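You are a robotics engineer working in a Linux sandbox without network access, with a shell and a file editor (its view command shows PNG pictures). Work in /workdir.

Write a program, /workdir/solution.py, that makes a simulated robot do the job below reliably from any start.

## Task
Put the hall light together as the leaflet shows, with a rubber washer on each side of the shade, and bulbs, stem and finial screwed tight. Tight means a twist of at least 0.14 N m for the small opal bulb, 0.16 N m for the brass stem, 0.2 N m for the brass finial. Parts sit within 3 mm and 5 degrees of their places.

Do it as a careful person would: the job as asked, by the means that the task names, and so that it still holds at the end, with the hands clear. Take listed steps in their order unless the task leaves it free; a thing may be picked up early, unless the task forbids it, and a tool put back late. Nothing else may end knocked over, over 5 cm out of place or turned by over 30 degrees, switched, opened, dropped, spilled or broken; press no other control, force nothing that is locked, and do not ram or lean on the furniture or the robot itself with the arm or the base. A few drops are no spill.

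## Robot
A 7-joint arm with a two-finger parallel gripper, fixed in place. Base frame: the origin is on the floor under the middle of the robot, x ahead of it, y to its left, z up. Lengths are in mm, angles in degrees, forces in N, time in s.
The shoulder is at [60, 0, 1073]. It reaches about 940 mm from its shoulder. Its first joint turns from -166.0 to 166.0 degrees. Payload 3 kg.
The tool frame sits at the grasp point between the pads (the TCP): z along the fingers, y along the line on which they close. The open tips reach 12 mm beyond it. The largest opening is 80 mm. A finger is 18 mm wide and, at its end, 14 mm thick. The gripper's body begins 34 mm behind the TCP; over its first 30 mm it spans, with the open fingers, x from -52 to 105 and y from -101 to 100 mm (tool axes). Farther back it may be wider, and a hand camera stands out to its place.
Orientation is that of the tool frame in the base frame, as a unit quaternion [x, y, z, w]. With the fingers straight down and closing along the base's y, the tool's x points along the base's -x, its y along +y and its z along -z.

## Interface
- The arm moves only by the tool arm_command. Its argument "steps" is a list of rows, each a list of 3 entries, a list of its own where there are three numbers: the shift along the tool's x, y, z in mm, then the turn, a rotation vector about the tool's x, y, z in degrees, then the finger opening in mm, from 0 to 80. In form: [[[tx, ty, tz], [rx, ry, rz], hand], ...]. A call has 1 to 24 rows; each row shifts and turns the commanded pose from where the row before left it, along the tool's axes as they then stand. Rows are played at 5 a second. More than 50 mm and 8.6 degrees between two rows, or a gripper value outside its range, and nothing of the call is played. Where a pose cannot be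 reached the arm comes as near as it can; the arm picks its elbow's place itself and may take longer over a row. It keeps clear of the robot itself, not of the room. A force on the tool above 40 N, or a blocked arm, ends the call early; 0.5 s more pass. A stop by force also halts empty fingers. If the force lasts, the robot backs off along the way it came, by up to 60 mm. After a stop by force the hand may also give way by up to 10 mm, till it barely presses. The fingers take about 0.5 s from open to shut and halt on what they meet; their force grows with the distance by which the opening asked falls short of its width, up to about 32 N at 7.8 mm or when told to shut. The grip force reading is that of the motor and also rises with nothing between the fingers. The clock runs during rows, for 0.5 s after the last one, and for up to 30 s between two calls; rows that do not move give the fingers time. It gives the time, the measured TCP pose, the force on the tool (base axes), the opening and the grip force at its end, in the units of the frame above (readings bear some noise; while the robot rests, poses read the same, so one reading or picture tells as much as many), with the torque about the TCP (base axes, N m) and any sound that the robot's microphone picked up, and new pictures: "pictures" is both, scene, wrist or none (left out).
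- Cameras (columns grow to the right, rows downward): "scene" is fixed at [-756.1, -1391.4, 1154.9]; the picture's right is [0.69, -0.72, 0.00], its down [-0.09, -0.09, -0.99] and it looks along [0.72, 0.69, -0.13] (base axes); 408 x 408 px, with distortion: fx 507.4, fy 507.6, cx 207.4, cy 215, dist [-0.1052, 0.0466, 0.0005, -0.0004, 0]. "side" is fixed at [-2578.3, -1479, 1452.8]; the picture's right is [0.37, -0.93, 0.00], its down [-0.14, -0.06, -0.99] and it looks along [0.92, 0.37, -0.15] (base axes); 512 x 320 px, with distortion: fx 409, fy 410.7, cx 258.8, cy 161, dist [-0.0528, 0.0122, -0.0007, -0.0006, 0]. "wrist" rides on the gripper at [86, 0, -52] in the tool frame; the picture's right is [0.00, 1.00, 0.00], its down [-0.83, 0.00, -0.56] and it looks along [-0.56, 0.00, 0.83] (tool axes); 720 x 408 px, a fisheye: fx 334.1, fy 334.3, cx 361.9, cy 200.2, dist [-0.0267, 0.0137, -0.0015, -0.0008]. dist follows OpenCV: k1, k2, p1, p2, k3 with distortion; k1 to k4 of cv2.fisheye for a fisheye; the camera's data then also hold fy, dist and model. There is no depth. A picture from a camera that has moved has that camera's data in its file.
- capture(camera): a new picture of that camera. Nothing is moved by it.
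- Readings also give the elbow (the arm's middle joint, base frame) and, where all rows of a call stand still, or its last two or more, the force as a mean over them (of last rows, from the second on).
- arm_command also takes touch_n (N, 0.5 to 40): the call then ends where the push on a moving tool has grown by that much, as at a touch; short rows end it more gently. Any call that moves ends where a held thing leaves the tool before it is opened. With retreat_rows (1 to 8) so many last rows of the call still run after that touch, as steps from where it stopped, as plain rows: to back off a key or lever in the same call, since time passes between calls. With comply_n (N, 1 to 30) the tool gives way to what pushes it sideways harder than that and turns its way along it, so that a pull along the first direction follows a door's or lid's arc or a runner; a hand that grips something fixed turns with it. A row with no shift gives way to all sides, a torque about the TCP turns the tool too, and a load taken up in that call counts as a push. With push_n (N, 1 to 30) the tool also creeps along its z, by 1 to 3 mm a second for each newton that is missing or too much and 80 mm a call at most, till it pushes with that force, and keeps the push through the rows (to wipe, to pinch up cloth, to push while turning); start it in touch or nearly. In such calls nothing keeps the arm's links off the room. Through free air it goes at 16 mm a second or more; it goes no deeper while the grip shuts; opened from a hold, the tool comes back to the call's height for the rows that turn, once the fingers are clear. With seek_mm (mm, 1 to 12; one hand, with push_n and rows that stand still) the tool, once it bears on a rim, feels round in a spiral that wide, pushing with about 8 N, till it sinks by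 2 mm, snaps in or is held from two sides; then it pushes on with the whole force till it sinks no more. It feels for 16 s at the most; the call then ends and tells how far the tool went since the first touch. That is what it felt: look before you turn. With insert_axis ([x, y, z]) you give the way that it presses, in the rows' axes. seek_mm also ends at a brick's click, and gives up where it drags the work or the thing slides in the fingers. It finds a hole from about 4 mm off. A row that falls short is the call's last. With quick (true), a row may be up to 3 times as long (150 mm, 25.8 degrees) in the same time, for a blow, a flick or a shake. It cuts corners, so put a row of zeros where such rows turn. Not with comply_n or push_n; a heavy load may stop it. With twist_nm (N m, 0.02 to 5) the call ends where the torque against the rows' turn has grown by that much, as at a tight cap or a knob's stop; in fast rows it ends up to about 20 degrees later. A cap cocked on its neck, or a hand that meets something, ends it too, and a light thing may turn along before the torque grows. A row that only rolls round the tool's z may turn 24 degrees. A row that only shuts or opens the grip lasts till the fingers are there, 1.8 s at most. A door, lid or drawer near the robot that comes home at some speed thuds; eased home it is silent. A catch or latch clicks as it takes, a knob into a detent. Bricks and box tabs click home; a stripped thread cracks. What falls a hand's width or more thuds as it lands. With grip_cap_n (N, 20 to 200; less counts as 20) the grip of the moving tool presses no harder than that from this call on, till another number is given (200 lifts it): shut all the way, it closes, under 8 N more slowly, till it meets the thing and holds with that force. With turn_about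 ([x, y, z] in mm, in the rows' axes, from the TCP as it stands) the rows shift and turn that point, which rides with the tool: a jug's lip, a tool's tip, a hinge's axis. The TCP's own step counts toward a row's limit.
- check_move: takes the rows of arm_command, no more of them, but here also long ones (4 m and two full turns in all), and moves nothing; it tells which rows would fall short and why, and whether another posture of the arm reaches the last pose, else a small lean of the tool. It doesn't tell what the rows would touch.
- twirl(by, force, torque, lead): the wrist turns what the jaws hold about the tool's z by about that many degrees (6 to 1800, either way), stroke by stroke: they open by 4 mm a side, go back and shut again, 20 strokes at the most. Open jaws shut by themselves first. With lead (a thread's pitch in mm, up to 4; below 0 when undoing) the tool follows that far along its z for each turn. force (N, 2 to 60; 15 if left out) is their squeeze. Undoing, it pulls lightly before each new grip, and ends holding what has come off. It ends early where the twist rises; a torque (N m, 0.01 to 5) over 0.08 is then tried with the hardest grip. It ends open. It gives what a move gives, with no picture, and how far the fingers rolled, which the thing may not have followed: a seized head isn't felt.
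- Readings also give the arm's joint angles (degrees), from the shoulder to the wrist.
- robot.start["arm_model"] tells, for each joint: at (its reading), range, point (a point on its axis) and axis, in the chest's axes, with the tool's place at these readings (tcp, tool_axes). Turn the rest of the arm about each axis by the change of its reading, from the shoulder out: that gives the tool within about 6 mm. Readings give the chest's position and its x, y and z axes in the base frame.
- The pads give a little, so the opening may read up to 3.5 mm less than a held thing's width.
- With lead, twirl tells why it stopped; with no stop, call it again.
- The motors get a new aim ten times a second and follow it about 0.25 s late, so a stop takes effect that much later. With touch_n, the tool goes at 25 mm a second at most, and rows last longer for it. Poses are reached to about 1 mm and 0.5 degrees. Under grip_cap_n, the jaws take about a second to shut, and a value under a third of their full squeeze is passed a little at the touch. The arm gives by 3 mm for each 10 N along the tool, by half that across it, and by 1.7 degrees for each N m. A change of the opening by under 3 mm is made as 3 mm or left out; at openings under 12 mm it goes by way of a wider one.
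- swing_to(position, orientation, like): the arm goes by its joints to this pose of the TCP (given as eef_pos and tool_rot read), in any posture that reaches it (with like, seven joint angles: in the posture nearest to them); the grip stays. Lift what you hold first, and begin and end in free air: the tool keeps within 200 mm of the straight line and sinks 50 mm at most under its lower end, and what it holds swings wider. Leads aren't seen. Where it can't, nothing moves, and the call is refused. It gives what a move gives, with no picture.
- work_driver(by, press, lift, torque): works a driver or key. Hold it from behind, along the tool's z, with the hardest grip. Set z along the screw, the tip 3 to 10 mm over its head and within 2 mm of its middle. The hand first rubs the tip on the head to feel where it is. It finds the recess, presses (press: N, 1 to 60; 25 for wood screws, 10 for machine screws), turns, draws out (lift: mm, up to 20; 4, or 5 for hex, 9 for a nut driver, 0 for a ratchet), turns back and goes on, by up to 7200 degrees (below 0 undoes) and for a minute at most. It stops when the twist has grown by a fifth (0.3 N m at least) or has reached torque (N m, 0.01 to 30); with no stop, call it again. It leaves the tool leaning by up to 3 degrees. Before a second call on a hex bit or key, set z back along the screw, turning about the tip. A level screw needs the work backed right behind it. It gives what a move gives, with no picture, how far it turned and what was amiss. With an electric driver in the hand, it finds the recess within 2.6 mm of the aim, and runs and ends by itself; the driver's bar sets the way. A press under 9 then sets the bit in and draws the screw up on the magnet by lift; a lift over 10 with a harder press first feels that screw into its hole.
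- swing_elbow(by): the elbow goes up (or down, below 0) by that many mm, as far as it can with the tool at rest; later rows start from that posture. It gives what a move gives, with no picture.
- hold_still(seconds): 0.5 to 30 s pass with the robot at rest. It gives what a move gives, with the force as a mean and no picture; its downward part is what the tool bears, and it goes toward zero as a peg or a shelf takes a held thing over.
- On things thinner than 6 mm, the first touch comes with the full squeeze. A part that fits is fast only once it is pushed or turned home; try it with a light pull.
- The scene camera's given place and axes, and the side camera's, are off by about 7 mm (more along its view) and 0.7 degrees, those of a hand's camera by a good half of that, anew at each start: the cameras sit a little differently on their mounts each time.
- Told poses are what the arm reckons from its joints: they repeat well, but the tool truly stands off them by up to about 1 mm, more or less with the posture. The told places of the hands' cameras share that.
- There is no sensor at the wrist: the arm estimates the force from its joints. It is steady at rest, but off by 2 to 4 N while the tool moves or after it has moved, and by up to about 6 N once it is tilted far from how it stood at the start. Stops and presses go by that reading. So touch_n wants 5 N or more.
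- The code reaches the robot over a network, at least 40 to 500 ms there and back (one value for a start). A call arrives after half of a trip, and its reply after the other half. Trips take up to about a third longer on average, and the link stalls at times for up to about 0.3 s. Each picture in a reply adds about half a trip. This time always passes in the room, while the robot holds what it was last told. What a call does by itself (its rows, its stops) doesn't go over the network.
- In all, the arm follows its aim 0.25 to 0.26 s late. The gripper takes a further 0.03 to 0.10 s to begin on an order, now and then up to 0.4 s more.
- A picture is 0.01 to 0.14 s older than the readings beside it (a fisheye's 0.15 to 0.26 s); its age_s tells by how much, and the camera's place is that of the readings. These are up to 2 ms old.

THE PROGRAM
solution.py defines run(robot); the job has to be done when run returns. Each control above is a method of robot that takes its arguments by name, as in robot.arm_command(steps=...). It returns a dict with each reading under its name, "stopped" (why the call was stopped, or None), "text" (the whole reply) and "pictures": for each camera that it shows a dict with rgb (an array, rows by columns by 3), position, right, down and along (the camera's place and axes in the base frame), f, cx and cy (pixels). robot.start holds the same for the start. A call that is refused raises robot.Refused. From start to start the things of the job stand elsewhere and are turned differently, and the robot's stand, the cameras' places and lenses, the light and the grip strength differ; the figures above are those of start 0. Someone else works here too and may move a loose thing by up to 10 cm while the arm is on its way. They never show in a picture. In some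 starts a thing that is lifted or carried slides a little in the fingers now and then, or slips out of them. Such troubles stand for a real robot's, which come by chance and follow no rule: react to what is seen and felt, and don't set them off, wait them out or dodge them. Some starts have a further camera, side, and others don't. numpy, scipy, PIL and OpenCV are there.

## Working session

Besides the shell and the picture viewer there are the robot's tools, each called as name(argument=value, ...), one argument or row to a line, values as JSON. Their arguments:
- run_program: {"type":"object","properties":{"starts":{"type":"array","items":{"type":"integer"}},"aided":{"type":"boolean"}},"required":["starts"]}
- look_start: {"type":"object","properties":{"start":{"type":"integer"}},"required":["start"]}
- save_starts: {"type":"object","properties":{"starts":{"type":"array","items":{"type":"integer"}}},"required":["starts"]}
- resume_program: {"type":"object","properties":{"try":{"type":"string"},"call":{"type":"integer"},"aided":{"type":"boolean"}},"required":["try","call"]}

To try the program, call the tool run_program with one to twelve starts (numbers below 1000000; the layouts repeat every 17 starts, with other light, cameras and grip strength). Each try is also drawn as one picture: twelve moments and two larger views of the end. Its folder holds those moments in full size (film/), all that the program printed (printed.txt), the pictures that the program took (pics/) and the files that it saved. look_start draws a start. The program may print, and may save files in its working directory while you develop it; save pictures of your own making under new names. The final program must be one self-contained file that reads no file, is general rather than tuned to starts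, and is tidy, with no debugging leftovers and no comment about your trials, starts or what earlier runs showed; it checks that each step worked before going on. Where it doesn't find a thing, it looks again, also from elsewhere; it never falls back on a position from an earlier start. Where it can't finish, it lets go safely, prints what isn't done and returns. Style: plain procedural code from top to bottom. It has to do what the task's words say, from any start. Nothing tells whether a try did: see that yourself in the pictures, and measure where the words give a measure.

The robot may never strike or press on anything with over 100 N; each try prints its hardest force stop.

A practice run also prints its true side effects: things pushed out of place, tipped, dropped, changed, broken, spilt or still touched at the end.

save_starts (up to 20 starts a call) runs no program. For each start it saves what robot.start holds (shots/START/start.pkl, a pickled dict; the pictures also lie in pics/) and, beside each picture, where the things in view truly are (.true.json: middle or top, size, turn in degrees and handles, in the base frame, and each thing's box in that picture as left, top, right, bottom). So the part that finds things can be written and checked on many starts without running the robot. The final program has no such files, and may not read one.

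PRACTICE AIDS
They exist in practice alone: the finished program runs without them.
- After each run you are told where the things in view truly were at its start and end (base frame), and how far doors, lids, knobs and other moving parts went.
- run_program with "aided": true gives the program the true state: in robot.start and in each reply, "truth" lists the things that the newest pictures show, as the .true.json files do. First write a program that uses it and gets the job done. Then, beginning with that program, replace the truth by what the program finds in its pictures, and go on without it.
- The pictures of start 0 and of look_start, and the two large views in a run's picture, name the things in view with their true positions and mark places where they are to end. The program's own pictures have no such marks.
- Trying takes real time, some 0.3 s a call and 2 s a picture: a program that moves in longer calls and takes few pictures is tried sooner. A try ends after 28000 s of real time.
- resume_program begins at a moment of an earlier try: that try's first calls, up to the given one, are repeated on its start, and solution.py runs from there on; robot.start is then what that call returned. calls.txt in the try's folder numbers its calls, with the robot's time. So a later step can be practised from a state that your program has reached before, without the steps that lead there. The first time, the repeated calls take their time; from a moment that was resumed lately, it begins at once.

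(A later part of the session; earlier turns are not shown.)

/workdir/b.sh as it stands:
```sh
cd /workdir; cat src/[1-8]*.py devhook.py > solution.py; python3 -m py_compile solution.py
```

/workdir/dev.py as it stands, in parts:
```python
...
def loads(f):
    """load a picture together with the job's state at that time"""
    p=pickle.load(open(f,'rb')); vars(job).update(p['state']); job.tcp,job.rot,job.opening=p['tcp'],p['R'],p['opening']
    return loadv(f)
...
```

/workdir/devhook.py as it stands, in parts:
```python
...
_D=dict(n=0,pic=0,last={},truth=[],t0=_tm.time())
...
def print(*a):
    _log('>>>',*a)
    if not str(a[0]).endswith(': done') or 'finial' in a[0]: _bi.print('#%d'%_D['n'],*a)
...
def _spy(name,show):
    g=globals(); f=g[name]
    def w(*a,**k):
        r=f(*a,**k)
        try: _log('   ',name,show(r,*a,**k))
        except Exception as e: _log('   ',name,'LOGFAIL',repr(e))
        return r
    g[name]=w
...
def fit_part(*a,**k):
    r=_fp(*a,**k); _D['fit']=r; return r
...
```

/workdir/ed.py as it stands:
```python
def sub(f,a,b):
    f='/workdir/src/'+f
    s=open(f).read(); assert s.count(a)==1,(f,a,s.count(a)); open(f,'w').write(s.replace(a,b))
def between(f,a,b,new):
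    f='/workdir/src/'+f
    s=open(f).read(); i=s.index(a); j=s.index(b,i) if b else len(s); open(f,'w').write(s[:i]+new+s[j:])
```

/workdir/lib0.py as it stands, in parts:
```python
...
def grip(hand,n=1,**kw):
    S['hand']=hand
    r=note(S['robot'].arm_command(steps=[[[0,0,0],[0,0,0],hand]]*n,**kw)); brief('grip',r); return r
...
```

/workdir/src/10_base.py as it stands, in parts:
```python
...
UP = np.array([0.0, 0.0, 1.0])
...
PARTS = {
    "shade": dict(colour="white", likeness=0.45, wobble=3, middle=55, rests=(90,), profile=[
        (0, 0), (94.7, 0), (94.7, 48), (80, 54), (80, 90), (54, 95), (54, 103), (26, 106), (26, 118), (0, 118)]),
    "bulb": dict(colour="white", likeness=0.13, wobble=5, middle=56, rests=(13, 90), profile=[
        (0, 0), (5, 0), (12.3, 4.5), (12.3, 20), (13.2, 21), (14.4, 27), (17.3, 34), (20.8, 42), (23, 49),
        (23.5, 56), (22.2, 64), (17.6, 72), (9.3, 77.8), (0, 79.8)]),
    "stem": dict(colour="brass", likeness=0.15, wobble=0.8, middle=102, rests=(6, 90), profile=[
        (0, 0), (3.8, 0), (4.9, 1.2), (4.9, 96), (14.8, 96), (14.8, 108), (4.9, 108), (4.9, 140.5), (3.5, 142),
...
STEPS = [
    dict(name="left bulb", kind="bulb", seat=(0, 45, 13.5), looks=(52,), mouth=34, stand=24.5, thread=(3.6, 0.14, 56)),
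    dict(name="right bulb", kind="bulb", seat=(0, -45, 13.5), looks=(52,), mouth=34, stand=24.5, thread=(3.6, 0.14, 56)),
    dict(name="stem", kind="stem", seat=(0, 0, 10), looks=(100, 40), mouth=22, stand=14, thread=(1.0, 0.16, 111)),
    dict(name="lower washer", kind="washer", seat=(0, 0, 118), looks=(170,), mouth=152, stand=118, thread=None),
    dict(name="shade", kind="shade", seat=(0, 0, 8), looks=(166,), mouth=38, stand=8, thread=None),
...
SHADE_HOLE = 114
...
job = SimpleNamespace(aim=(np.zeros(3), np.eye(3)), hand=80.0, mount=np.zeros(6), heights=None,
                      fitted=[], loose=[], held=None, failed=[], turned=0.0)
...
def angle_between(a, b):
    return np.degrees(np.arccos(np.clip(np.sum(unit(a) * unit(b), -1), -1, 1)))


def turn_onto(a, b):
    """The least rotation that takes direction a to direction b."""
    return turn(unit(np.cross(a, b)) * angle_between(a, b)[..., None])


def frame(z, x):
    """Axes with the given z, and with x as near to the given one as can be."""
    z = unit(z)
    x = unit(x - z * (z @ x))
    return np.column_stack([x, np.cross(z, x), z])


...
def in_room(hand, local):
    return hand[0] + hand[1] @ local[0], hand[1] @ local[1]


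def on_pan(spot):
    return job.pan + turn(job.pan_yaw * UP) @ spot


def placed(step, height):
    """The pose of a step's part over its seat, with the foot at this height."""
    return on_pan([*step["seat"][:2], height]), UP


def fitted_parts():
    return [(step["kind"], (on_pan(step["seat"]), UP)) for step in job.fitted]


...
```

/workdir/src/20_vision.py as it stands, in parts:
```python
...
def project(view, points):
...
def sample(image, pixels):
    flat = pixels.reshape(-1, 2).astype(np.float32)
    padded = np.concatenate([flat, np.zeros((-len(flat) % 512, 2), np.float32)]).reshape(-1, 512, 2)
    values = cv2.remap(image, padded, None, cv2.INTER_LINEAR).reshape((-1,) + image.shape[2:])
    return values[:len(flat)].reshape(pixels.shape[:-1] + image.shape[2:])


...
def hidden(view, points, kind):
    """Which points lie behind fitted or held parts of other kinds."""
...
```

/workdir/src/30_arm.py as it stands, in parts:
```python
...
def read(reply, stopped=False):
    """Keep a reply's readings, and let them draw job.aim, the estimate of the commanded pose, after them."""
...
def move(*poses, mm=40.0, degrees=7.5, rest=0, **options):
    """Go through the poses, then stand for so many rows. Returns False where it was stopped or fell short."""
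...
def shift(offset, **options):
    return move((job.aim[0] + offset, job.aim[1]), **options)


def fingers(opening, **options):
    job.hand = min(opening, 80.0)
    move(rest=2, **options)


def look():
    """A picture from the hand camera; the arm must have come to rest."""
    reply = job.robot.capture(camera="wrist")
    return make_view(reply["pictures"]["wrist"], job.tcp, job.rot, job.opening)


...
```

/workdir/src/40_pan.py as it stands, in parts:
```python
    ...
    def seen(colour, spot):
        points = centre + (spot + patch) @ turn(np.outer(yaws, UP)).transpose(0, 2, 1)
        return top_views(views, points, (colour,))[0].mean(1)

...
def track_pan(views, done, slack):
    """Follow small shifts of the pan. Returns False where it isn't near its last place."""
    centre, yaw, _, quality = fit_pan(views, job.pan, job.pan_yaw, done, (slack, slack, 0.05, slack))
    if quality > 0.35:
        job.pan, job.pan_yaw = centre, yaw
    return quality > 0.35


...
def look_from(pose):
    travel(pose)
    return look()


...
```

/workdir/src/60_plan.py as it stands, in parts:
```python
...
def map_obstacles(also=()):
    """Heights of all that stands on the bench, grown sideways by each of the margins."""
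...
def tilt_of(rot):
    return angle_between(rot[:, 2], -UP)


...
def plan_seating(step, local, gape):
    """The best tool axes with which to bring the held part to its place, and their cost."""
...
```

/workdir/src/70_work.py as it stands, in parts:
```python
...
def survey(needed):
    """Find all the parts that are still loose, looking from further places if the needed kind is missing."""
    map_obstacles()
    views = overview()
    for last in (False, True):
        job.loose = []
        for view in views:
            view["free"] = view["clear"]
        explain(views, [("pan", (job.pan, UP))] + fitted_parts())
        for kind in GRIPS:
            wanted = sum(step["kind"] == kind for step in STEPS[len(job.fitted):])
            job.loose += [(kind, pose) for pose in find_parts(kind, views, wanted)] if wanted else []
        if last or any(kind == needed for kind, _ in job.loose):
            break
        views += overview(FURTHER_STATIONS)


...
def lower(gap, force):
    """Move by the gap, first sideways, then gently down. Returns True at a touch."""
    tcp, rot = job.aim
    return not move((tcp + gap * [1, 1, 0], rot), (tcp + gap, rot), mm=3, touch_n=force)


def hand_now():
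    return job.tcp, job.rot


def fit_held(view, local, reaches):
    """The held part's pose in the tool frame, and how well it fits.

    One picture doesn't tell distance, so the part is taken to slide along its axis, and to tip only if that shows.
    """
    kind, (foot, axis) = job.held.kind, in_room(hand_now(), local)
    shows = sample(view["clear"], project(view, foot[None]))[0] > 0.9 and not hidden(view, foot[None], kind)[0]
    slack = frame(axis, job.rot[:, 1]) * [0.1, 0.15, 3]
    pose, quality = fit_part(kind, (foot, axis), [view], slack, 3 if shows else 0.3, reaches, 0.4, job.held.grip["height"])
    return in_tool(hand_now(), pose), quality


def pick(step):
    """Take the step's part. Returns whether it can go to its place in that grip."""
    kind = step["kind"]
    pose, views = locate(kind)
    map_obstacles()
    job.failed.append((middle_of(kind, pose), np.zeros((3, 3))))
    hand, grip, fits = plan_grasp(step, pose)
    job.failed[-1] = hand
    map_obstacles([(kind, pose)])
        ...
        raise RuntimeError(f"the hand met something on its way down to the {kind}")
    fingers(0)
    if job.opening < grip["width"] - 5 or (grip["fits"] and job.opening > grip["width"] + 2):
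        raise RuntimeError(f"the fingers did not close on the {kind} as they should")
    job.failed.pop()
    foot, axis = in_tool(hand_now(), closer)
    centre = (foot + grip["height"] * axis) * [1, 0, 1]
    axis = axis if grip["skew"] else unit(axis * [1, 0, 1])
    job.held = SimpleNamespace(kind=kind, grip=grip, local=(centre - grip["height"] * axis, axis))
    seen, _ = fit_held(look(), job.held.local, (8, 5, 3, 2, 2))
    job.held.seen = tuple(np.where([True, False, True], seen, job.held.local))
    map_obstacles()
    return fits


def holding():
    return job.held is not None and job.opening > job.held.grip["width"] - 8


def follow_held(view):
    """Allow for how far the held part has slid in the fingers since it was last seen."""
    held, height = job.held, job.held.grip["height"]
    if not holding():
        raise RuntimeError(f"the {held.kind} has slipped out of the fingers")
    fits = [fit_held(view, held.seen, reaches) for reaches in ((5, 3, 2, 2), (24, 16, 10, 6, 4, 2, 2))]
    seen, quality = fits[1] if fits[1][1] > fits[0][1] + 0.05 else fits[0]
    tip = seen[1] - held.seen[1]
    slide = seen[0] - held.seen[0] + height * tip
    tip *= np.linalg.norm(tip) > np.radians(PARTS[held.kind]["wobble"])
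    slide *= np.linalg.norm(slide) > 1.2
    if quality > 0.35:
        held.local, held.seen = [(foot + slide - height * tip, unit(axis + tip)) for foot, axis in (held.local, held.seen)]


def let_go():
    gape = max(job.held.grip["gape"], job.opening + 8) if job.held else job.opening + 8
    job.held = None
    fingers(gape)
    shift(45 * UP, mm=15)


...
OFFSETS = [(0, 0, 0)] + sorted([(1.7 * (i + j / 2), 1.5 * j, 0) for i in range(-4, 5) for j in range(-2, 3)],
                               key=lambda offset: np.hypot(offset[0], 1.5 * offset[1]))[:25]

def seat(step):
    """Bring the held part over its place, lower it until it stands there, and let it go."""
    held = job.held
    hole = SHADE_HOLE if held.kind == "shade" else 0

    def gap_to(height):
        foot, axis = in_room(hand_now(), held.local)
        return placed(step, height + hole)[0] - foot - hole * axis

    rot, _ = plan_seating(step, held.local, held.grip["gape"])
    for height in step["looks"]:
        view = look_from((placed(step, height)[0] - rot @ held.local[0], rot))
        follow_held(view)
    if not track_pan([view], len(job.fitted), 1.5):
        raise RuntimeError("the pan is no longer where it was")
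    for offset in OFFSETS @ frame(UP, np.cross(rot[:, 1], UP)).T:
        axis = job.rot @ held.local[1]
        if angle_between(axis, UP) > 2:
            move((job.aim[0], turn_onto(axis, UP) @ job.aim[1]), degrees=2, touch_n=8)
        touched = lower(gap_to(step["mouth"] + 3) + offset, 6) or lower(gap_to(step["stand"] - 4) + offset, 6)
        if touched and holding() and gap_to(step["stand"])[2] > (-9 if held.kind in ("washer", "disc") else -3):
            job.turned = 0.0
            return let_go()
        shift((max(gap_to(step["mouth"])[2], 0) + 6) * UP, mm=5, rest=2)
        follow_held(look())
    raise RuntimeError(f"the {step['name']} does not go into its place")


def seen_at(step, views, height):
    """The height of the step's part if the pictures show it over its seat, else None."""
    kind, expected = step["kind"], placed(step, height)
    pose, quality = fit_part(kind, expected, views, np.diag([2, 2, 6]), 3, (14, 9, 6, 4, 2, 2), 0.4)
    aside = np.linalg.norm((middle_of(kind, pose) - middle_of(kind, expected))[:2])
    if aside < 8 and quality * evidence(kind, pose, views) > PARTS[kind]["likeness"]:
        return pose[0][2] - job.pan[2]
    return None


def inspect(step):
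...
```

```bash
cd /workdir; cat > t22.py <<'E'
# compare in-hand variants against the pose at which the part went in
from dev import *
import re
def absolute(view):
    held=job.held; height=held.grip['height']
    fits = [fit_held(view, held.local, reaches) for reaches in ((5, 3, 2, 2), (24, 16, 10, 6, 4, 2, 2))]
    (foot,axis), quality = fits[1] if fits[1][1] > fits[0][1] + 0.05 else fits[0]
    centre=held.local[0]+height*held.local[1]
    slide=(foot+height*axis-centre)@held.local[1]-held.bias
    if quality>0.35:
        centre=centre+slide*held.local[1]*(abs(slide)>1.2)
        axis=axis if angle_between(axis,held.local[1])>PARTS[held.kind]['wobble'] else held.local[1]
        held.local=(centre-height*axis,axis)
for k in map(int,sys.argv[1].split(',')):
  for d in sorted(glob.glob('runs/02[34]_*')):
    S=open(d+'/log.txt').read().split('=== step ')
    if len(S)<=k+1: continue
    s=S[k+1]; pics=[]; last=None; fin=None
    for l in s.split('\n'):
        m=re.match(r'#(\d+) picture',l)
        if m: last=int(m[1])
        if l.startswith('    pick'): pics=[last]
        if l.startswith('    follow_held'): pics.append(last)
        m=re.search(r'h 0.0 (\[[^]]*\]) tilt (\d+)',l)
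        if m and 'touch' in l.lower() or m and 'by as much' in l: fin=(np.array(eval(m[1])),int(m[2]))
    if len(pics)<2 or fin is None: continue
    out=[]
    for var in ('none','diff','abs'):
        for i,n in enumerate(pics[:3]+pics[3:][-1:]):
            v=loads('%s/p%03d.pkl'%(d,n))
            if i==0:
                H=job.held; seen,_=fit_held(v,H.local,(8,5,3,2,2)); H.seen=tuple(np.where([True,False,True],seen,H.local)); h=H.grip['height']
                H.bias=(seen[0]+h*seen[1]-H.local[0]-h*H.local[1])@H.local[1]
            elif var!='none':
                job.held=H; v['things']=fitted_parts(); (follow_held if var=='diff' else absolute)(v)
        foot=H.local[0]+(114 if k==4 else 0)*H.local[1]
        e=job.rot@foot+fin[0]-on_pan(STEPS[k]['seat'])-(114 if k==4 else 0)*UP; e=e@frame(UP,np.cross(job.rot[:,1],UP))
        out.append('%s (%4.1f %4.1f %4.1f)'%(var,*e))
    print(k,d[5:].ljust(12),'tilt %2d/%2d'%(tilt_of(job.rot),fin[1]),'n%2d'%(len(pics)-1),'bias %4.1f'%H.bias,*out)
E
python3 t22.py 2,0,1 2>&1 | tail -60
```

```text
2 023_start0   tilt 68/69 n 1 bias  0.6 none (-0.8 -0.6  3.8) diff (-0.8 -0.6  3.8) abs (-0.8 -0.6  3.8)
2 023_start13  tilt 48/49 n 1 bias -0.1 none (-0.5 -0.4  3.1) diff (-0.5 -0.4  3.1) abs (-0.5 -0.4  3.1)
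2 023_start2   tilt 58/59 n 1 bias  0.0 none (-0.3 -0.7  4.2) diff (-0.3 -0.7  4.2) abs (-0.3 -0.7  4.2)
2 023_start3   tilt 37/37 n11 bias -0.1 none (-2.1 -1.6  6.7) diff (-2.1 -1.6  6.7) abs (-2.1 -1.6  6.7)
2 023_start5   tilt 53/53 n 1 bias -0.3 none (-0.6  0.1  3.7) diff (-0.6  0.1  3.7) abs (-0.6  0.1  3.7)
2 023_start7   tilt 64/65 n 1 bias -0.1 none ( 0.3  0.5  5.1) diff ( 0.3  0.5  5.1) abs ( 0.3  0.5  5.1)
2 024_start1   tilt 40/41 n10 bias  0.3 none (-7.4 -0.3  3.9) diff ( 0.7 -0.3  3.8) abs ( 1.7 -0.3  3.7)
2 024_start10  tilt 51/51 n 5 bias  0.2 none ( 1.3 -1.0  4.6) diff ( 2.9  0.2  4.7) abs ( 3.9  0.2  4.7)
2 024_start11  tilt 61/61 n 5 bias  0.6 none ( 0.4  1.3  3.8) diff ( 0.4  1.3  3.8) abs ( 0.4  1.3  3.8)
2 024_start12  tilt 48/48 n 2 bias -0.3 none ( 0.2  0.6  4.5) diff ( 1.0 -0.8  4.5) abs ( 0.9 -0.8  4.5)
2 024_start14  tilt 38/39 n 2 bias -0.2 none ( 0.9  0.6  3.8) diff ( 0.9  0.6  3.8) abs ( 0.9  0.6  3.8)
2 024_start15  tilt 43/43 n 2 bias -0.2 none ( 0.1  0.6  3.7) diff ( 0.1  0.6  3.7) abs (-2.1  0.6  3.7)
2 024_start16  tilt 48/48 n 2 bias  0.1 none (-1.3 -0.3  4.0) diff ( 0.4  0.4  4.0) abs ( 0.1  0.4  4.0)
2 024_start21  tilt 58/59 n11 bias -0.2 none (-0.0 -0.0  7.1) diff ( 4.5 -0.3  4.0) abs ( 5.2 -0.1  4.0)
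2 024_start3   tilt 39/39 n 2 bias -0.3 none ( 0.3 -0.4  4.1) diff ( 0.3 -0.4  4.1) abs ( 0.3 -0.4  4.1)
2 024_start6   tilt 48/49 n 2 bias -0.2 none ( 1.0 -0.7  3.3) diff ( 1.2  1.0  3.3) abs ( 1.4  1.0  3.3)
2 024_start8   tilt 69/69 n 2 bias  0.0 none (-1.0  0.4  4.0) diff (-1.0  0.4  4.0) abs (-1.0  0.4  4.0)
2 024_start9   tilt 44/44 n 2 bias -0.3 none ( 0.6  0.3  3.8) diff ( 0.6  0.3  3.8) abs ( 0.6  0.3  3.8)
0 023_start0   tilt 66/67 n 1 bias -0.1 none ( 1.9  0.2 11.0) diff ( 1.9  0.2 13.1) abs ( 1.9  0.2 13.0)
0 023_start13  tilt 27/28 n 1 bias  0.4 none ( 0.2 -0.6 10.7) diff ( 0.2 -0.6 10.7) abs ( 0.2 -0.6 10.7)
0 023_start2   tilt 36/37 n 1 bias  0.6 none ( 0.9 -0.5 10.8) diff ( 0.9 -0.5 10.8) abs ( 0.9 -0.5 10.8)
0 023_start3   tilt 37/38 n 1 bias  0.1 none ( 0.1 -0.5 11.9) diff ( 0.1 -0.5 11.9) abs ( 0.1 -0.5 11.9)
0 023_start5   tilt 38/38 n 2 bias  0.3 none (-0.6 -0.7 10.9) diff (-0.6 -0.7 10.9) abs (-0.6 -0.7 10.9)
0 023_start7   tilt 46/47 n 1 bias  0.2 none ( 1.0  0.0 10.5) diff ( 1.0  0.0 10.5) abs ( 1.0  0.0 10.5)
0 024_start1   tilt 35/36 n 1 bias  0.5 none ( 0.7 -0.5 11.3) diff ( 0.7 -0.5 11.3) abs ( 0.7 -0.5 11.3)
0 024_start10  tilt 62/62 n 1 bias -0.1 none ( 0.5  0.0 12.3) diff ( 0.5  0.0 13.8) abs ( 0.5  0.0 13.7)
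0 024_start11  tilt 47/47 n 2 bias  0.1 none ( 0.2  0.7 12.1) diff ( 0.2  0.6 10.6) abs ( 0.2  0.7  9.3)
0 024_start12  tilt 71/72 n 1 bias  1.3 none (-0.0  0.9 11.0) diff (-0.0  0.9 11.0) abs (-0.0  0.9 11.0)
0 024_start14  tilt  4/ 4 n 3 bias  0.0 none (-0.1  0.1 12.0) diff (-0.1  0.1 12.0) abs (-0.1  0.1 12.0)
0 024_start15  tilt 32/33 n 1 bias  0.1 none ( 0.9  1.3 10.4) diff ( 0.9  1.3 10.4) abs ( 0.9  1.3 10.4)
0 024_start16  tilt 38/38 n 2 bias  0.5 none ( 0.4  0.2 11.2) diff ( 0.4  0.2 10.0) abs ( 0.4  0.2 10.0)
0 024_start21  tilt 53/54 n 1 bias  0.5 none (-0.3  0.5 10.5) diff (-0.3  0.5 10.5) abs (-0.3  0.5 10.5)
0 024_start3   tilt 37/38 n 1 bias  0.3 none ( 0.5 -0.2 11.0) diff ( 0.5 -0.2 11.0) abs ( 0.5 -0.2 11.0)
0 024_start6   tilt 38/39 n 1 bias  0.2 none ( 0.3  0.1 10.2) diff ( 0.3  0.1 10.2) abs ( 0.3  0.1 10.2)
0 024_start8   tilt 51/51 n 1 bias -0.1 none (-0.2  0.9 11.8) diff (-0.3  0.9 13.2) abs (-0.2  0.9 13.2)
0 024_start9   tilt 53/53 n 1 bias -0.1 none ( 0.4 -0.6 12.0) diff ( 0.4 -0.6 12.0) abs ( 0.4 -0.6 12.0)
1 023_start0   tilt 53/54 n 1 bias -0.4 none ( 1.0  0.5 10.6) diff ( 0.9  0.5 13.9) abs ( 1.0  0.5 13.7)
1 023_start13  tilt 33/33 n 1 bias  0.3 none (-0.8 -0.4 10.9) diff (-0.8 -0.4 10.9) abs (-0.8 -0.4 10.9)
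1 023_start2   tilt 48/48 n 1 bias  0.8 none ( 0.6  0.2 11.2) diff ( 0.6  0.2 11.2) abs ( 0.6  0.2 11.2)
1 023_start3   tilt 23/28 n 2 bias  0.1 none ( 6.9  0.3 10.6) diff ( 6.9  0.3 10.6) abs ( 6.9  0.3 10.6)
1 023_start5   tilt 35/35 n 1 bias  0.4 none (-0.5  0.1 10.7) diff (-0.5  0.1 10.7) abs (-0.5  0.1 10.7)
1 023_start7   tilt 68/68 n 1 bias  0.8 none (-0.4 -0.9 11.3) diff (-0.4 -0.9 13.0) abs (-0.4 -0.9 12.8)
1 024_start1   tilt 67/67 n 1 bias  1.8 none ( 0.9  1.0 11.3) diff ( 0.9  1.0 11.3) abs ( 0.9  1.0 11.3)
1 024_start10  tilt 64/65 n 1 bias  0.4 none ( 0.2  0.1 11.3) diff ( 0.2  0.1 11.3) abs ( 0.2  0.1 11.3)
1 024_start11  tilt  7/ 7 n 9 bias  0.3 none ( 6.6  3.8 13.2) diff (-2.4  0.3 11.6) abs ( 0.9  0.2 12.4)
1 024_start12  tilt 38/38 n 1 bias -0.4 none (-0.5  0.6 11.6) diff (-0.5  0.6 11.6) abs (-0.5  0.6 11.6)
1 024_start14  tilt 42/42 n 1 bias  0.2 none ( 0.7  0.5 11.4) diff ( 0.7  0.5 11.4) abs ( 0.7  0.5 11.4)
1 024_start15  tilt 38/38 n 1 bias  0.3 none (-0.5  0.4 12.1) diff (-0.5  0.4 12.1) abs (-0.5  0.4 12.1)
1 024_start16  tilt 38/39 n 1 bias  0.4 none (-1.2 -0.1 10.7) diff (-1.2 -0.1 10.7) abs (-1.2 -0.1 10.7)
1 024_start21  tilt 62/63 n 3 bias -0.2 none (-1.2 -0.4 11.6) diff (-1.2 -0.4 11.6) abs (-1.2 -0.4 11.6)
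1 024_start3   tilt 32/33 n 2 bias  0.3 none ( 0.3  0.4 11.3) diff ( 0.3  0.4 11.3) abs ( 0.3  0.4 11.3)
1 024_start6   tilt 38/38 n 1 bias  0.3 none ( 0.4 -0.9 10.2) diff ( 0.4 -0.9 10.2) abs ( 0.4 -0.9 10.2)
1 024_start8   tilt  6/ 7 n 5 bias -0.3 none ( 7.6  4.9 13.2) diff (-1.8  1.5 11.7) abs ( 1.3  1.5 12.4)
1 024_start9   tilt 37/37 n 1 bias -0.4 none ( 0.6  0.5 12.0) diff ( 0.6  0.5 12.0) abs ( 0.6  0.5 12.0)
```

```bash
cd /workdir; python3 t22.py 7,6,3,4 2>&1 | cut -c1-120 | awk '{print}' | sed 's/023_start/3s/; s/024_start/4s/; s/tilt//; s/  */ /g' | paste - - 
```

```text
7 3s0 0/ 0 n 1 bias -1.4 none (-0.9 -0.1 5.1) diff (-0.9 -0.1 8.1) abs (-0.9 -0.1 7.9)	7 3s13 0/ 0 n 1 bias 0.4 none ( 1.3 0.2 5.4) diff ( 1.3 0.2 5.4) abs ( 1.3 0.2 5.4)
7 3s2 0/ 0 n 1 bias 1.0 none (-0.2 0.8 5.9) diff (-0.2 0.8 5.9) abs (-0.2 0.8 5.9)	7 3s5 0/ 0 n 1 bias 0.3 none ( 0.5 -1.2 6.0) diff ( 0.5 -1.2 6.0) abs ( 0.5 -1.2 6.0)
7 3s7 0/ 0 n 2 bias 0.9 none ( 0.7 -0.6 5.2) diff ( 0.7 -0.6 5.2) abs ( 0.7 -0.6 3.8)	7 4s1 20/20 n 1 bias -0.8 none ( 2.0 1.0 5.1) diff ( 2.0 1.0 5.1) abs ( 2.0 1.0 5.1)
7 4s10 19/20 n 1 bias 0.2 none ( 1.1 1.0 7.7) diff ( 1.0 1.0 5.4) abs ( 1.1 1.0 5.5)	7 4s11 5/ 5 n 1 bias 0.7 none ( 0.4 -1.0 6.1) diff ( 0.4 -1.0 6.1) abs ( 0.4 -1.0 6.1)
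7 4s12 0/ 0 n 1 bias 0.6 none (-0.0 -0.8 5.2) diff (-0.0 -0.8 5.2) abs (-0.0 -0.8 5.2)	7 4s14 0/ 0 n 2 bias 0.6 none (-0.6 0.0 5.2) diff (-0.6 0.0 5.2) abs (-0.6 0.0 5.2)
7 4s15 5/ 5 n 9 bias 1.1 none (-2.7 -0.9 5.4) diff (-2.7 -0.9 5.4) abs (-2.7 -0.9 5.4)	7 4s16 14/15 n 1 bias 0.5 none ( 0.7 -0.3 4.6) diff ( 0.7 -0.3 4.6) abs ( 0.7 -0.3 4.6)
7 4s21 0/ 5 n 2 bias 0.3 none ( 2.3 -1.5 8.0) diff ( 2.3 -1.5 6.4) abs ( 2.3 -1.5 4.9)	7 4s3 60/60 n 1 bias -0.1 none ( 0.3 -0.8 5.9) diff ( 0.3 -0.8 5.9) abs ( 0.3 -0.8 5.9)
7 4s6 0/ 0 n 1 bias 0.6 none ( 0.4 -1.0 5.4) diff ( 0.4 -1.0 5.4) abs ( 0.4 -1.0 5.4)	7 4s8 10/10 n 6 bias 1.0 none (-0.5 -1.6 5.4) diff (-0.5 -1.6 5.4) abs (-0.5 -1.6 3.9)
7 4s9 4/ 4 n 7 bias 0.0 none ( 1.1 1.0 5.7) diff ( 1.1 1.0 5.7) abs ( 1.1 1.0 5.7)	6 3s0 0/ 0 n 3 bias 0.5 none ( 2.6 -0.2 -0.3) diff ( 2.6 -0.2 -0.3) abs ( 2.6 -0.2 -0.3)
6 3s13 20/20 n 1 bias 0.0 none (-0.6 0.0 0.3) diff (-0.6 0.0 0.3) abs (-0.6 0.0 0.3)	6 3s2 45/45 n 1 bias 0.7 none (-0.5 -0.0 1.6) diff (-0.8 -0.0 -0.2) abs (-0.5 -0.0 -0.3)
6 3s5 5/ 5 n 1 bias 0.3 none ( 1.1 0.7 -0.5) diff ( 1.2 0.8 -2.4) abs ( 1.1 0.7 -2.4)	6 3s7 0/ 0 n 1 bias 0.3 none ( 0.5 -0.0 -0.7) diff ( 0.5 -0.0 -0.7) abs ( 0.5 -0.0 -0.7)
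6 4s1 0/ 0 n 1 bias -0.4 none (-0.3 -0.0 -0.6) diff (-0.3 -0.0 -0.6) abs (-0.3 -0.0 -0.6)	6 4s10 9/10 n 1 bias 0.8 none (-0.4 0.2 0.1) diff (-0.4 0.2 0.1) abs (-0.4 0.2 0.1)
6 4s11 30/22 n 1 bias -0.1 none (-3.3 -0.4 1.6) diff (-3.4 -0.3 3.6) abs (-3.3 -0.4 3.6)	6 4s12 0/ 0 n 1 bias 1.1 none (-0.8 0.4 -0.8) diff (-0.8 0.4 -0.8) abs (-0.8 0.4 -0.8)
6 4s14 10/10 n 1 bias 0.9 none ( 0.0 1.4 0.9) diff ( 0.0 1.4 0.9) abs ( 0.0 1.4 0.9)	6 4s15 9/10 n 1 bias 0.8 none (-0.5 0.6 -0.1) diff (-0.5 0.6 -0.1) abs (-0.5 0.6 -0.1)
6 4s16 5/ 5 n 1 bias 0.7 none ( 0.1 -0.0 -0.9) diff ( 0.1 -0.0 -0.9) abs ( 0.1 -0.0 -0.9)	6 4s21 5/ 5 n 1 bias -0.0 none (-0.5 0.0 -0.0) diff (-0.5 0.0 -0.0) abs (-0.5 0.0 -0.0)
6 4s3 9/10 n 1 bias 0.2 none ( 0.5 -0.5 -0.5) diff ( 0.5 -0.5 -0.5) abs ( 0.5 -0.5 -0.5)	6 4s6 9/10 n 1 bias 0.6 none ( 0.1 0.0 0.2) diff ( 0.1 0.0 0.2) abs ( 0.1 0.0 0.2)
6 4s8 19/20 n 1 bias 0.6 none (-0.6 0.3 3.1) diff (-0.6 0.3 3.1) abs (-0.6 0.3 3.1)	6 4s9 30/25 n 1 bias 0.1 none (-1.1 -0.5 1.0) diff (-1.1 -0.5 1.0) abs (-1.1 -0.5 1.0)
3 3s0 0/ 0 n 1 bias 1.0 none ( 0.2 -0.5 1.2) diff ( 0.2 -0.5 1.2) abs ( 0.2 -0.5 1.2)	3 3s13 0/ 0 n 2 bias 0.3 none (-0.4 -0.6 -0.8) diff (-0.4 -0.6 -0.8) abs (-0.4 -0.6 -0.8)
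3 3s2 0/ 0 n 2 bias -0.0 none ( 0.5 0.9 -0.6) diff ( 0.5 0.9 -0.6) abs ( 0.5 0.9 -0.6)	3 3s3 0/ 0 n 1 bias 0.4 none ( 0.2 0.1 -0.6) diff ( 0.2 0.1 -0.6) abs ( 0.2 0.1 -0.6)
3 3s5 0/ 0 n 1 bias 0.1 none (-0.7 -0.4 -0.4) diff (-0.7 -0.4 -0.4) abs (-0.7 -0.4 0.8)	3 3s7 0/ 0 n 1 bias -0.1 none ( 0.4 0.3 -1.0) diff ( 0.4 0.3 -1.0) abs ( 0.4 0.3 -1.0)
3 4s1 0/ 0 n 1 bias 0.2 none ( 0.4 0.1 2.5) diff ( 0.4 0.1 2.5) abs ( 0.4 0.1 2.5)	3 4s10 0/ 0 n 1 bias 0.9 none ( 1.1 0.2 -0.1) diff ( 1.1 0.2 -0.1) abs ( 1.1 0.2 -0.1)
3 4s11 0/ 0 n 1 bias 0.2 none ( 0.1 -0.3 0.1) diff ( 0.1 -0.3 0.1) abs ( 0.1 -0.3 0.1)	3 4s12 0/ 0 n 3 bias 0.2 none (-1.0 -0.5 2.1) diff (-1.0 -0.4 3.7) abs (-1.0 -0.5 3.6)
3 4s14 0/ 0 n 1 bias 0.2 none ( 0.4 0.2 3.0) diff ( 0.4 0.2 3.0) abs ( 0.4 0.2 3.0)	3 4s15 0/ 0 n 1 bias 0.4 none ( 0.2 0.6 -0.6) diff ( 0.2 0.6 -0.6) abs ( 0.2 0.6 -0.6)
3 4s16 0/ 0 n 1 bias 1.2 none (-0.6 0.2 2.0) diff (-0.6 0.2 2.0) abs (-0.6 0.2 2.0)	3 4s21 0/ 0 n 1 bias 0.4 none ( 0.9 0.2 -0.7) diff ( 0.9 0.2 -0.7) abs ( 0.9 0.2 -0.7)
3 4s3 0/ 0 n 3 bias 0.6 none (-0.5 0.4 -0.6) diff (-0.5 0.4 -0.6) abs (-0.5 0.4 -0.6)	3 4s6 0/ 0 n 1 bias -0.0 none (-0.4 -0.0 2.7) diff (-0.4 -0.0 2.7) abs (-0.4 -0.0 2.7)
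3 4s8 0/ 0 n 2 bias 0.3 none (-0.3 0.1 -0.8) diff (-0.3 0.1 -0.8) abs (-0.3 0.1 -0.8)	3 4s9 0/ 0 n 1 bias 0.2 none ( 0.5 -0.0 -0.1) diff ( 0.5 -0.0 -0.1) abs ( 0.5 -0.0 -0.1)
4 3s0 0/ 0 n 1 bias -0.2 none (-0.3 0.4 -0.2) diff (-0.3 0.4 -0.2) abs (-0.3 0.4 -0.2)	4 3s13 0/ 0 n 1 bias 0.1 none ( 0.2 -0.1 -0.6) diff ( 0.2 -0.1 -0.6) abs ( 0.2 -0.1 -0.6)
4 3s2 0/ 0 n 2 bias 0.1 none ( 0.3 -0.7 -0.3) diff ( 0.3 -0.7 -0.3) abs ( 0.3 -0.7 -0.3)	4 3s5 0/ 0 n 1 bias 0.2 none (-0.1 -0.5 -0.6) diff (-0.1 -0.5 -0.6) abs (-0.1 -0.5 -0.6)
4 3s7 0/ 0 n 1 bias 0.1 none ( 0.6 0.3 -0.8) diff ( 0.6 0.3 -0.8) abs ( 0.6 0.3 -0.8)	4 4s1 2/ 2 n 3 bias -0.5 none ( 2.8 -0.1 4.2) diff ( 2.7 -0.1 0.4) abs ( 2.7 -0.1 0.4)
4 4s10 0/ 0 n 1 bias -0.0 none ( 0.3 0.0 -0.1) diff ( 0.3 0.0 -0.1) abs ( 0.3 0.0 -0.1)	4 4s11 0/ 0 n 2 bias 0.1 none ( 2.1 0.0 1.4) diff ( 2.1 0.0 -0.0) abs ( 2.1 0.0 -0.0)
4 4s12 0/ 0 n 1 bias 0.4 none ( 0.3 -0.5 0.7) diff ( 0.3 -0.5 0.7) abs ( 0.3 -0.5 0.7)	4 4s14 0/ 0 n 1 bias 0.0 none ( 0.3 0.1 -0.5) diff ( 0.3 0.1 -0.5) abs ( 0.3 0.1 -0.5)
4 4s15 0/ 0 n 1 bias -0.1 none (-0.3 0.8 -1.0) diff (-0.3 0.8 -1.0) abs (-0.3 0.8 -1.0)	4 4s16 0/ 0 n 1 bias 0.3 none (-1.0 0.2 -0.4) diff (-1.0 0.2 -0.4) abs (-1.0 0.2 -0.4)
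4 4s21 0/ 0 n 3 bias 0.0 none (-0.5 0.9 0.0) diff (-0.5 0.9 0.0) abs (-0.5 0.9 0.0)	4 4s3 0/ 0 n 1 bias -0.2 none ( 0.1 0.3 -0.8) diff ( 0.1 0.3 -0.8) abs ( 0.1 0.3 -0.8)
4 4s6 0/ 0 n 1 bias -0.4 none (-0.4 -0.2 -0.7) diff (-0.4 -0.2 -0.7) abs (-0.4 -0.2 -0.7)	4 4s8 0/ 0 n 1 bias 0.1 none (-0.4 0.5 0.1) diff (-0.4 0.5 0.1) abs (-0.4 0.5 0.1)
4 4s9 0/ 0 n 1 bias -0.1 none ( 0.7 -0.1 0.1) diff ( 0.7 -0.1 0.1) abs ( 0.7 -0.1 0.1)	
```

```bash
cd /workdir; python3 - <<'E'
from ed import *
sub('10_base.py','wobble=0.8','wobble=3')
f='70_work.py'
between(f,"def fit_held","def pick","")
between(f,"    job.held = SimpleNamespace(","    map_obstacles()\n    return fits",'''    job.held = SimpleNamespace(kind=kind, grip=grip, local=(centre - grip["height"] * axis, axis), bias=0.0)
''')
between(f,"def follow_held","def let_go",'''def sight_held(view):
    """How far along its axis the picture shows the held part from where it is thought to be, and its axis.

    One picture doesn't tell distance, so the part is taken to slide along its axis, and to tip only if its foot shows.
    """
    kind, height, (foot, axis) = job.held.kind, job.held.grip["height"], in_room(hand_now(), job.held.local)
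    shows = sample(view["clear"], project(view, foot[None]))[0] > 0.9 and not hidden(view, foot[None], kind)[0]
    slack = frame(axis, job.rot[:, 1]) * [0.1, 0.15, 3]
    near, far = (fit_part(kind, (foot, axis), [view], slack, 3 if shows else 0.3, reaches, 0.4, height)
                 for reaches in ((5, 3, 2, 2), (24, 16, 10, 6, 4, 2, 2)))
    seen, quality = far if far[1] > near[1] + 0.05 else near
    if quality < 0.35:
        return job.held.bias, job.held.local[1]
    return (seen[0] + height * seen[1] - foot) @ axis - height, seen[1] @ job.rot


def follow_held(view):
    """Allow for how far the held part has slid or tipped in the fingers."""
    held = job.held
    if not holding():
        raise RuntimeError(f"the {held.kind} has slipped out of the fingers")
    (foot, axis), (slide, seen) = held.local, sight_held(view)
    if abs(slide - held.bias) > 1.5:
        foot = foot + (slide - held.bias) * axis
    if angle_between(axis, seen) > PARTS[held.kind]["wobble"]:
        foot, axis = foot + held.grip["height"] * (axis - seen), seen
    held.local = foot, axis


''')
between(f,"def seat(step)","def seen_at",'''def seat(step):
    """Bring the held part over its place, lower it until it stands there, and let it go."""
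    held, mouth, stand = job.held, step["mouth"], step["stand"]
    hole = SHADE_HOLE if held.kind == "shade" else 0

    def gap_to(height):
        foot, axis = in_room(hand_now(), held.local)
        return placed(step, height + hole)[0] - foot - hole * axis

    def back_off():
        shift((max(gap_to(mouth)[2], 0) + 6) * UP, mm=5, rest=2)
        return look()

    rot, _ = plan_seating(step, held.local, held.grip["gape"])
    for height in step["looks"]:
        view = look_from((placed(step, height)[0] - rot @ held.local[0], rot))
        follow_held(view)
    if not track_pan([view], len(job.fitted), 1.5):
        raise RuntimeError("the pan is no longer where it was")
    pads = frame(UP, np.cross(rot[:, 1], UP))
    if held.kind == "finial":
        # It sinks by little only, so first feel, beside its hole, how deep it sits in the fingers.
        if lower(gap_to(mouth - 6) + 6 * pads[:, 1], 6):
            held.local = held.local[0] + gap_to(mouth)[2] * held.local[1], held.local[1]
        held.bias, _ = sight_held(back_off())
    for offset in OFFSETS @ pads.T:
        axis = job.rot @ held.local[1]
        if angle_between(axis, UP) > 2:
            move((job.aim[0], turn_onto(axis, UP) @ job.aim[1]), degrees=2, touch_n=8)
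        touched = lower(gap_to(mouth + 3) + offset, 6) or lower(gap_to(stand - 6) + offset, 6)
        if touched and holding() and -gap_to(stand)[2] < min((mouth - stand - 1) / 2, 9):
            job.turned = 0.0
            return let_go()
        follow_held(back_off())
    raise RuntimeError(f"the {step['name']} does not go into its place")


''')
s=open('devhook.py').read()
import re
s=re.sub(r"_spy\('fit_held'.*\n","_spy('sight_held',lambda r,view:'slide %.1f ax %s q %.2f'%(r[0],r[1]*57.3,_D['fit'][1]))\n",s)
open('devhook.py','w').write(s)
E
sh b.sh; cat > t21.py <<'E'
# replay in-hand tracking offline
from dev import *
import re
for a in sys.argv[1:]:
    d,k=a.split(':'); s=open('runs/'+d+'/log.txt').read().split('=== step ')[int(k)+1]
    pics=[]; last=None; out=[]
    for l in s.split('\n'):
        m=re.match(r'#(\d+) picture',l)
        if m: last=int(m[1])
        if l.startswith('    pick'): pics=[last]
        if l.startswith('    follow_held'): pics.append(last)
        if l.startswith('>>>') and 'go into' in l: break
    for i,n in enumerate(pics[:6]):
        v=loads('runs/%s/p%03d.pkl'%(d,n))
        if i==0: H=job.held; H.bias=0; l0=H.local
        else:
            job.held=H; v['things']=fitted_parts(); follow_held(v)
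            out.append('(%.1f t%.0f)'%((H.local[0]+H.grip['height']*H.local[1]-l0[0])@l0[1]-H.grip['height'],angle_between(l0[1],H.local[1])))
    print(a,*out)
E
python3 t21.py 023_start3:2 024_start9:2 024_start1:2 024_start21:2 024_start10:2 024_start11:2 024_start11:1 024_start8:1 024_start15:7 024_start21:7 024_start9:7 023_start0:7 024_start10:7 024_start1:4 024_start21:4 024_start12:5 024_start21:1 024_start14:0 024_start3:3 023_start0:1 024_start1:1 2>&1 | tail -22
```

```text
023_start3:2 (-0.0 t0) (-0.0 t0) (-3.0 t0) (-3.0 t0) (-3.0 t0)
024_start9:2 (-0.0 t0) (-0.0 t0) (-0.0 t0) (-0.0 t0) (-0.0 t0)
024_start1:2 (-0.0 t4) (-0.0 t4) (-0.0 t4) (-0.0 t4) (-0.0 t4)
024_start21:2 (-0.0 t0) (-0.0 t0) (-3.5 t0) (-3.5 t0) (-3.5 t0)
024_start10:2 (-0.0 t0) (-0.0 t0) (-0.0 t0) (-0.0 t0) (-0.0 t0)
024_start11:2 (-0.0 t0) (-0.0 t0) (-0.0 t0) (-0.0 t0) (-0.0 t0)
024_start11:1 (-0.0 t7) (-0.0 t7) (-0.0 t7) (-0.0 t7) (-0.0 t7)
024_start8:1 (-0.0 t7) (-0.0 t7) (-0.0 t7) (-0.0 t7) (-0.0 t7)
024_start15:7 (-0.0 t0) (-0.0 t0) (-0.0 t0) (-0.0 t0) (-0.0 t0)
024_start21:7 (-0.0 t0) (-2.8 t0)
024_start9:7 (-0.0 t0) (-0.0 t0) (-0.0 t0) (-0.0 t0) (-0.0 t0)
023_start0:7 (-0.0 t0)
024_start10:7 (-2.1 t0)
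024_start1:4 (-1.6 t0) (-4.3 t0) (-4.3 t0)
024_start21:4 (-0.0 t0) (-0.0 t0) (-0.0 t0)
024_start12:5 (-0.0 t0) (-0.0 t0) (-0.0 t0) (-0.0 t0)
024_start21:1 (-0.0 t0) (-0.0 t0) (-0.0 t0)
024_start14:0 (-0.0 t0) (-0.0 t0) (-0.0 t0)
024_start3:3 (-0.0 t0) (-0.0 t0) (-0.0 t0)
023_start0:1 (2.7 t0)
024_start1:1 (-0.0 t0)
```

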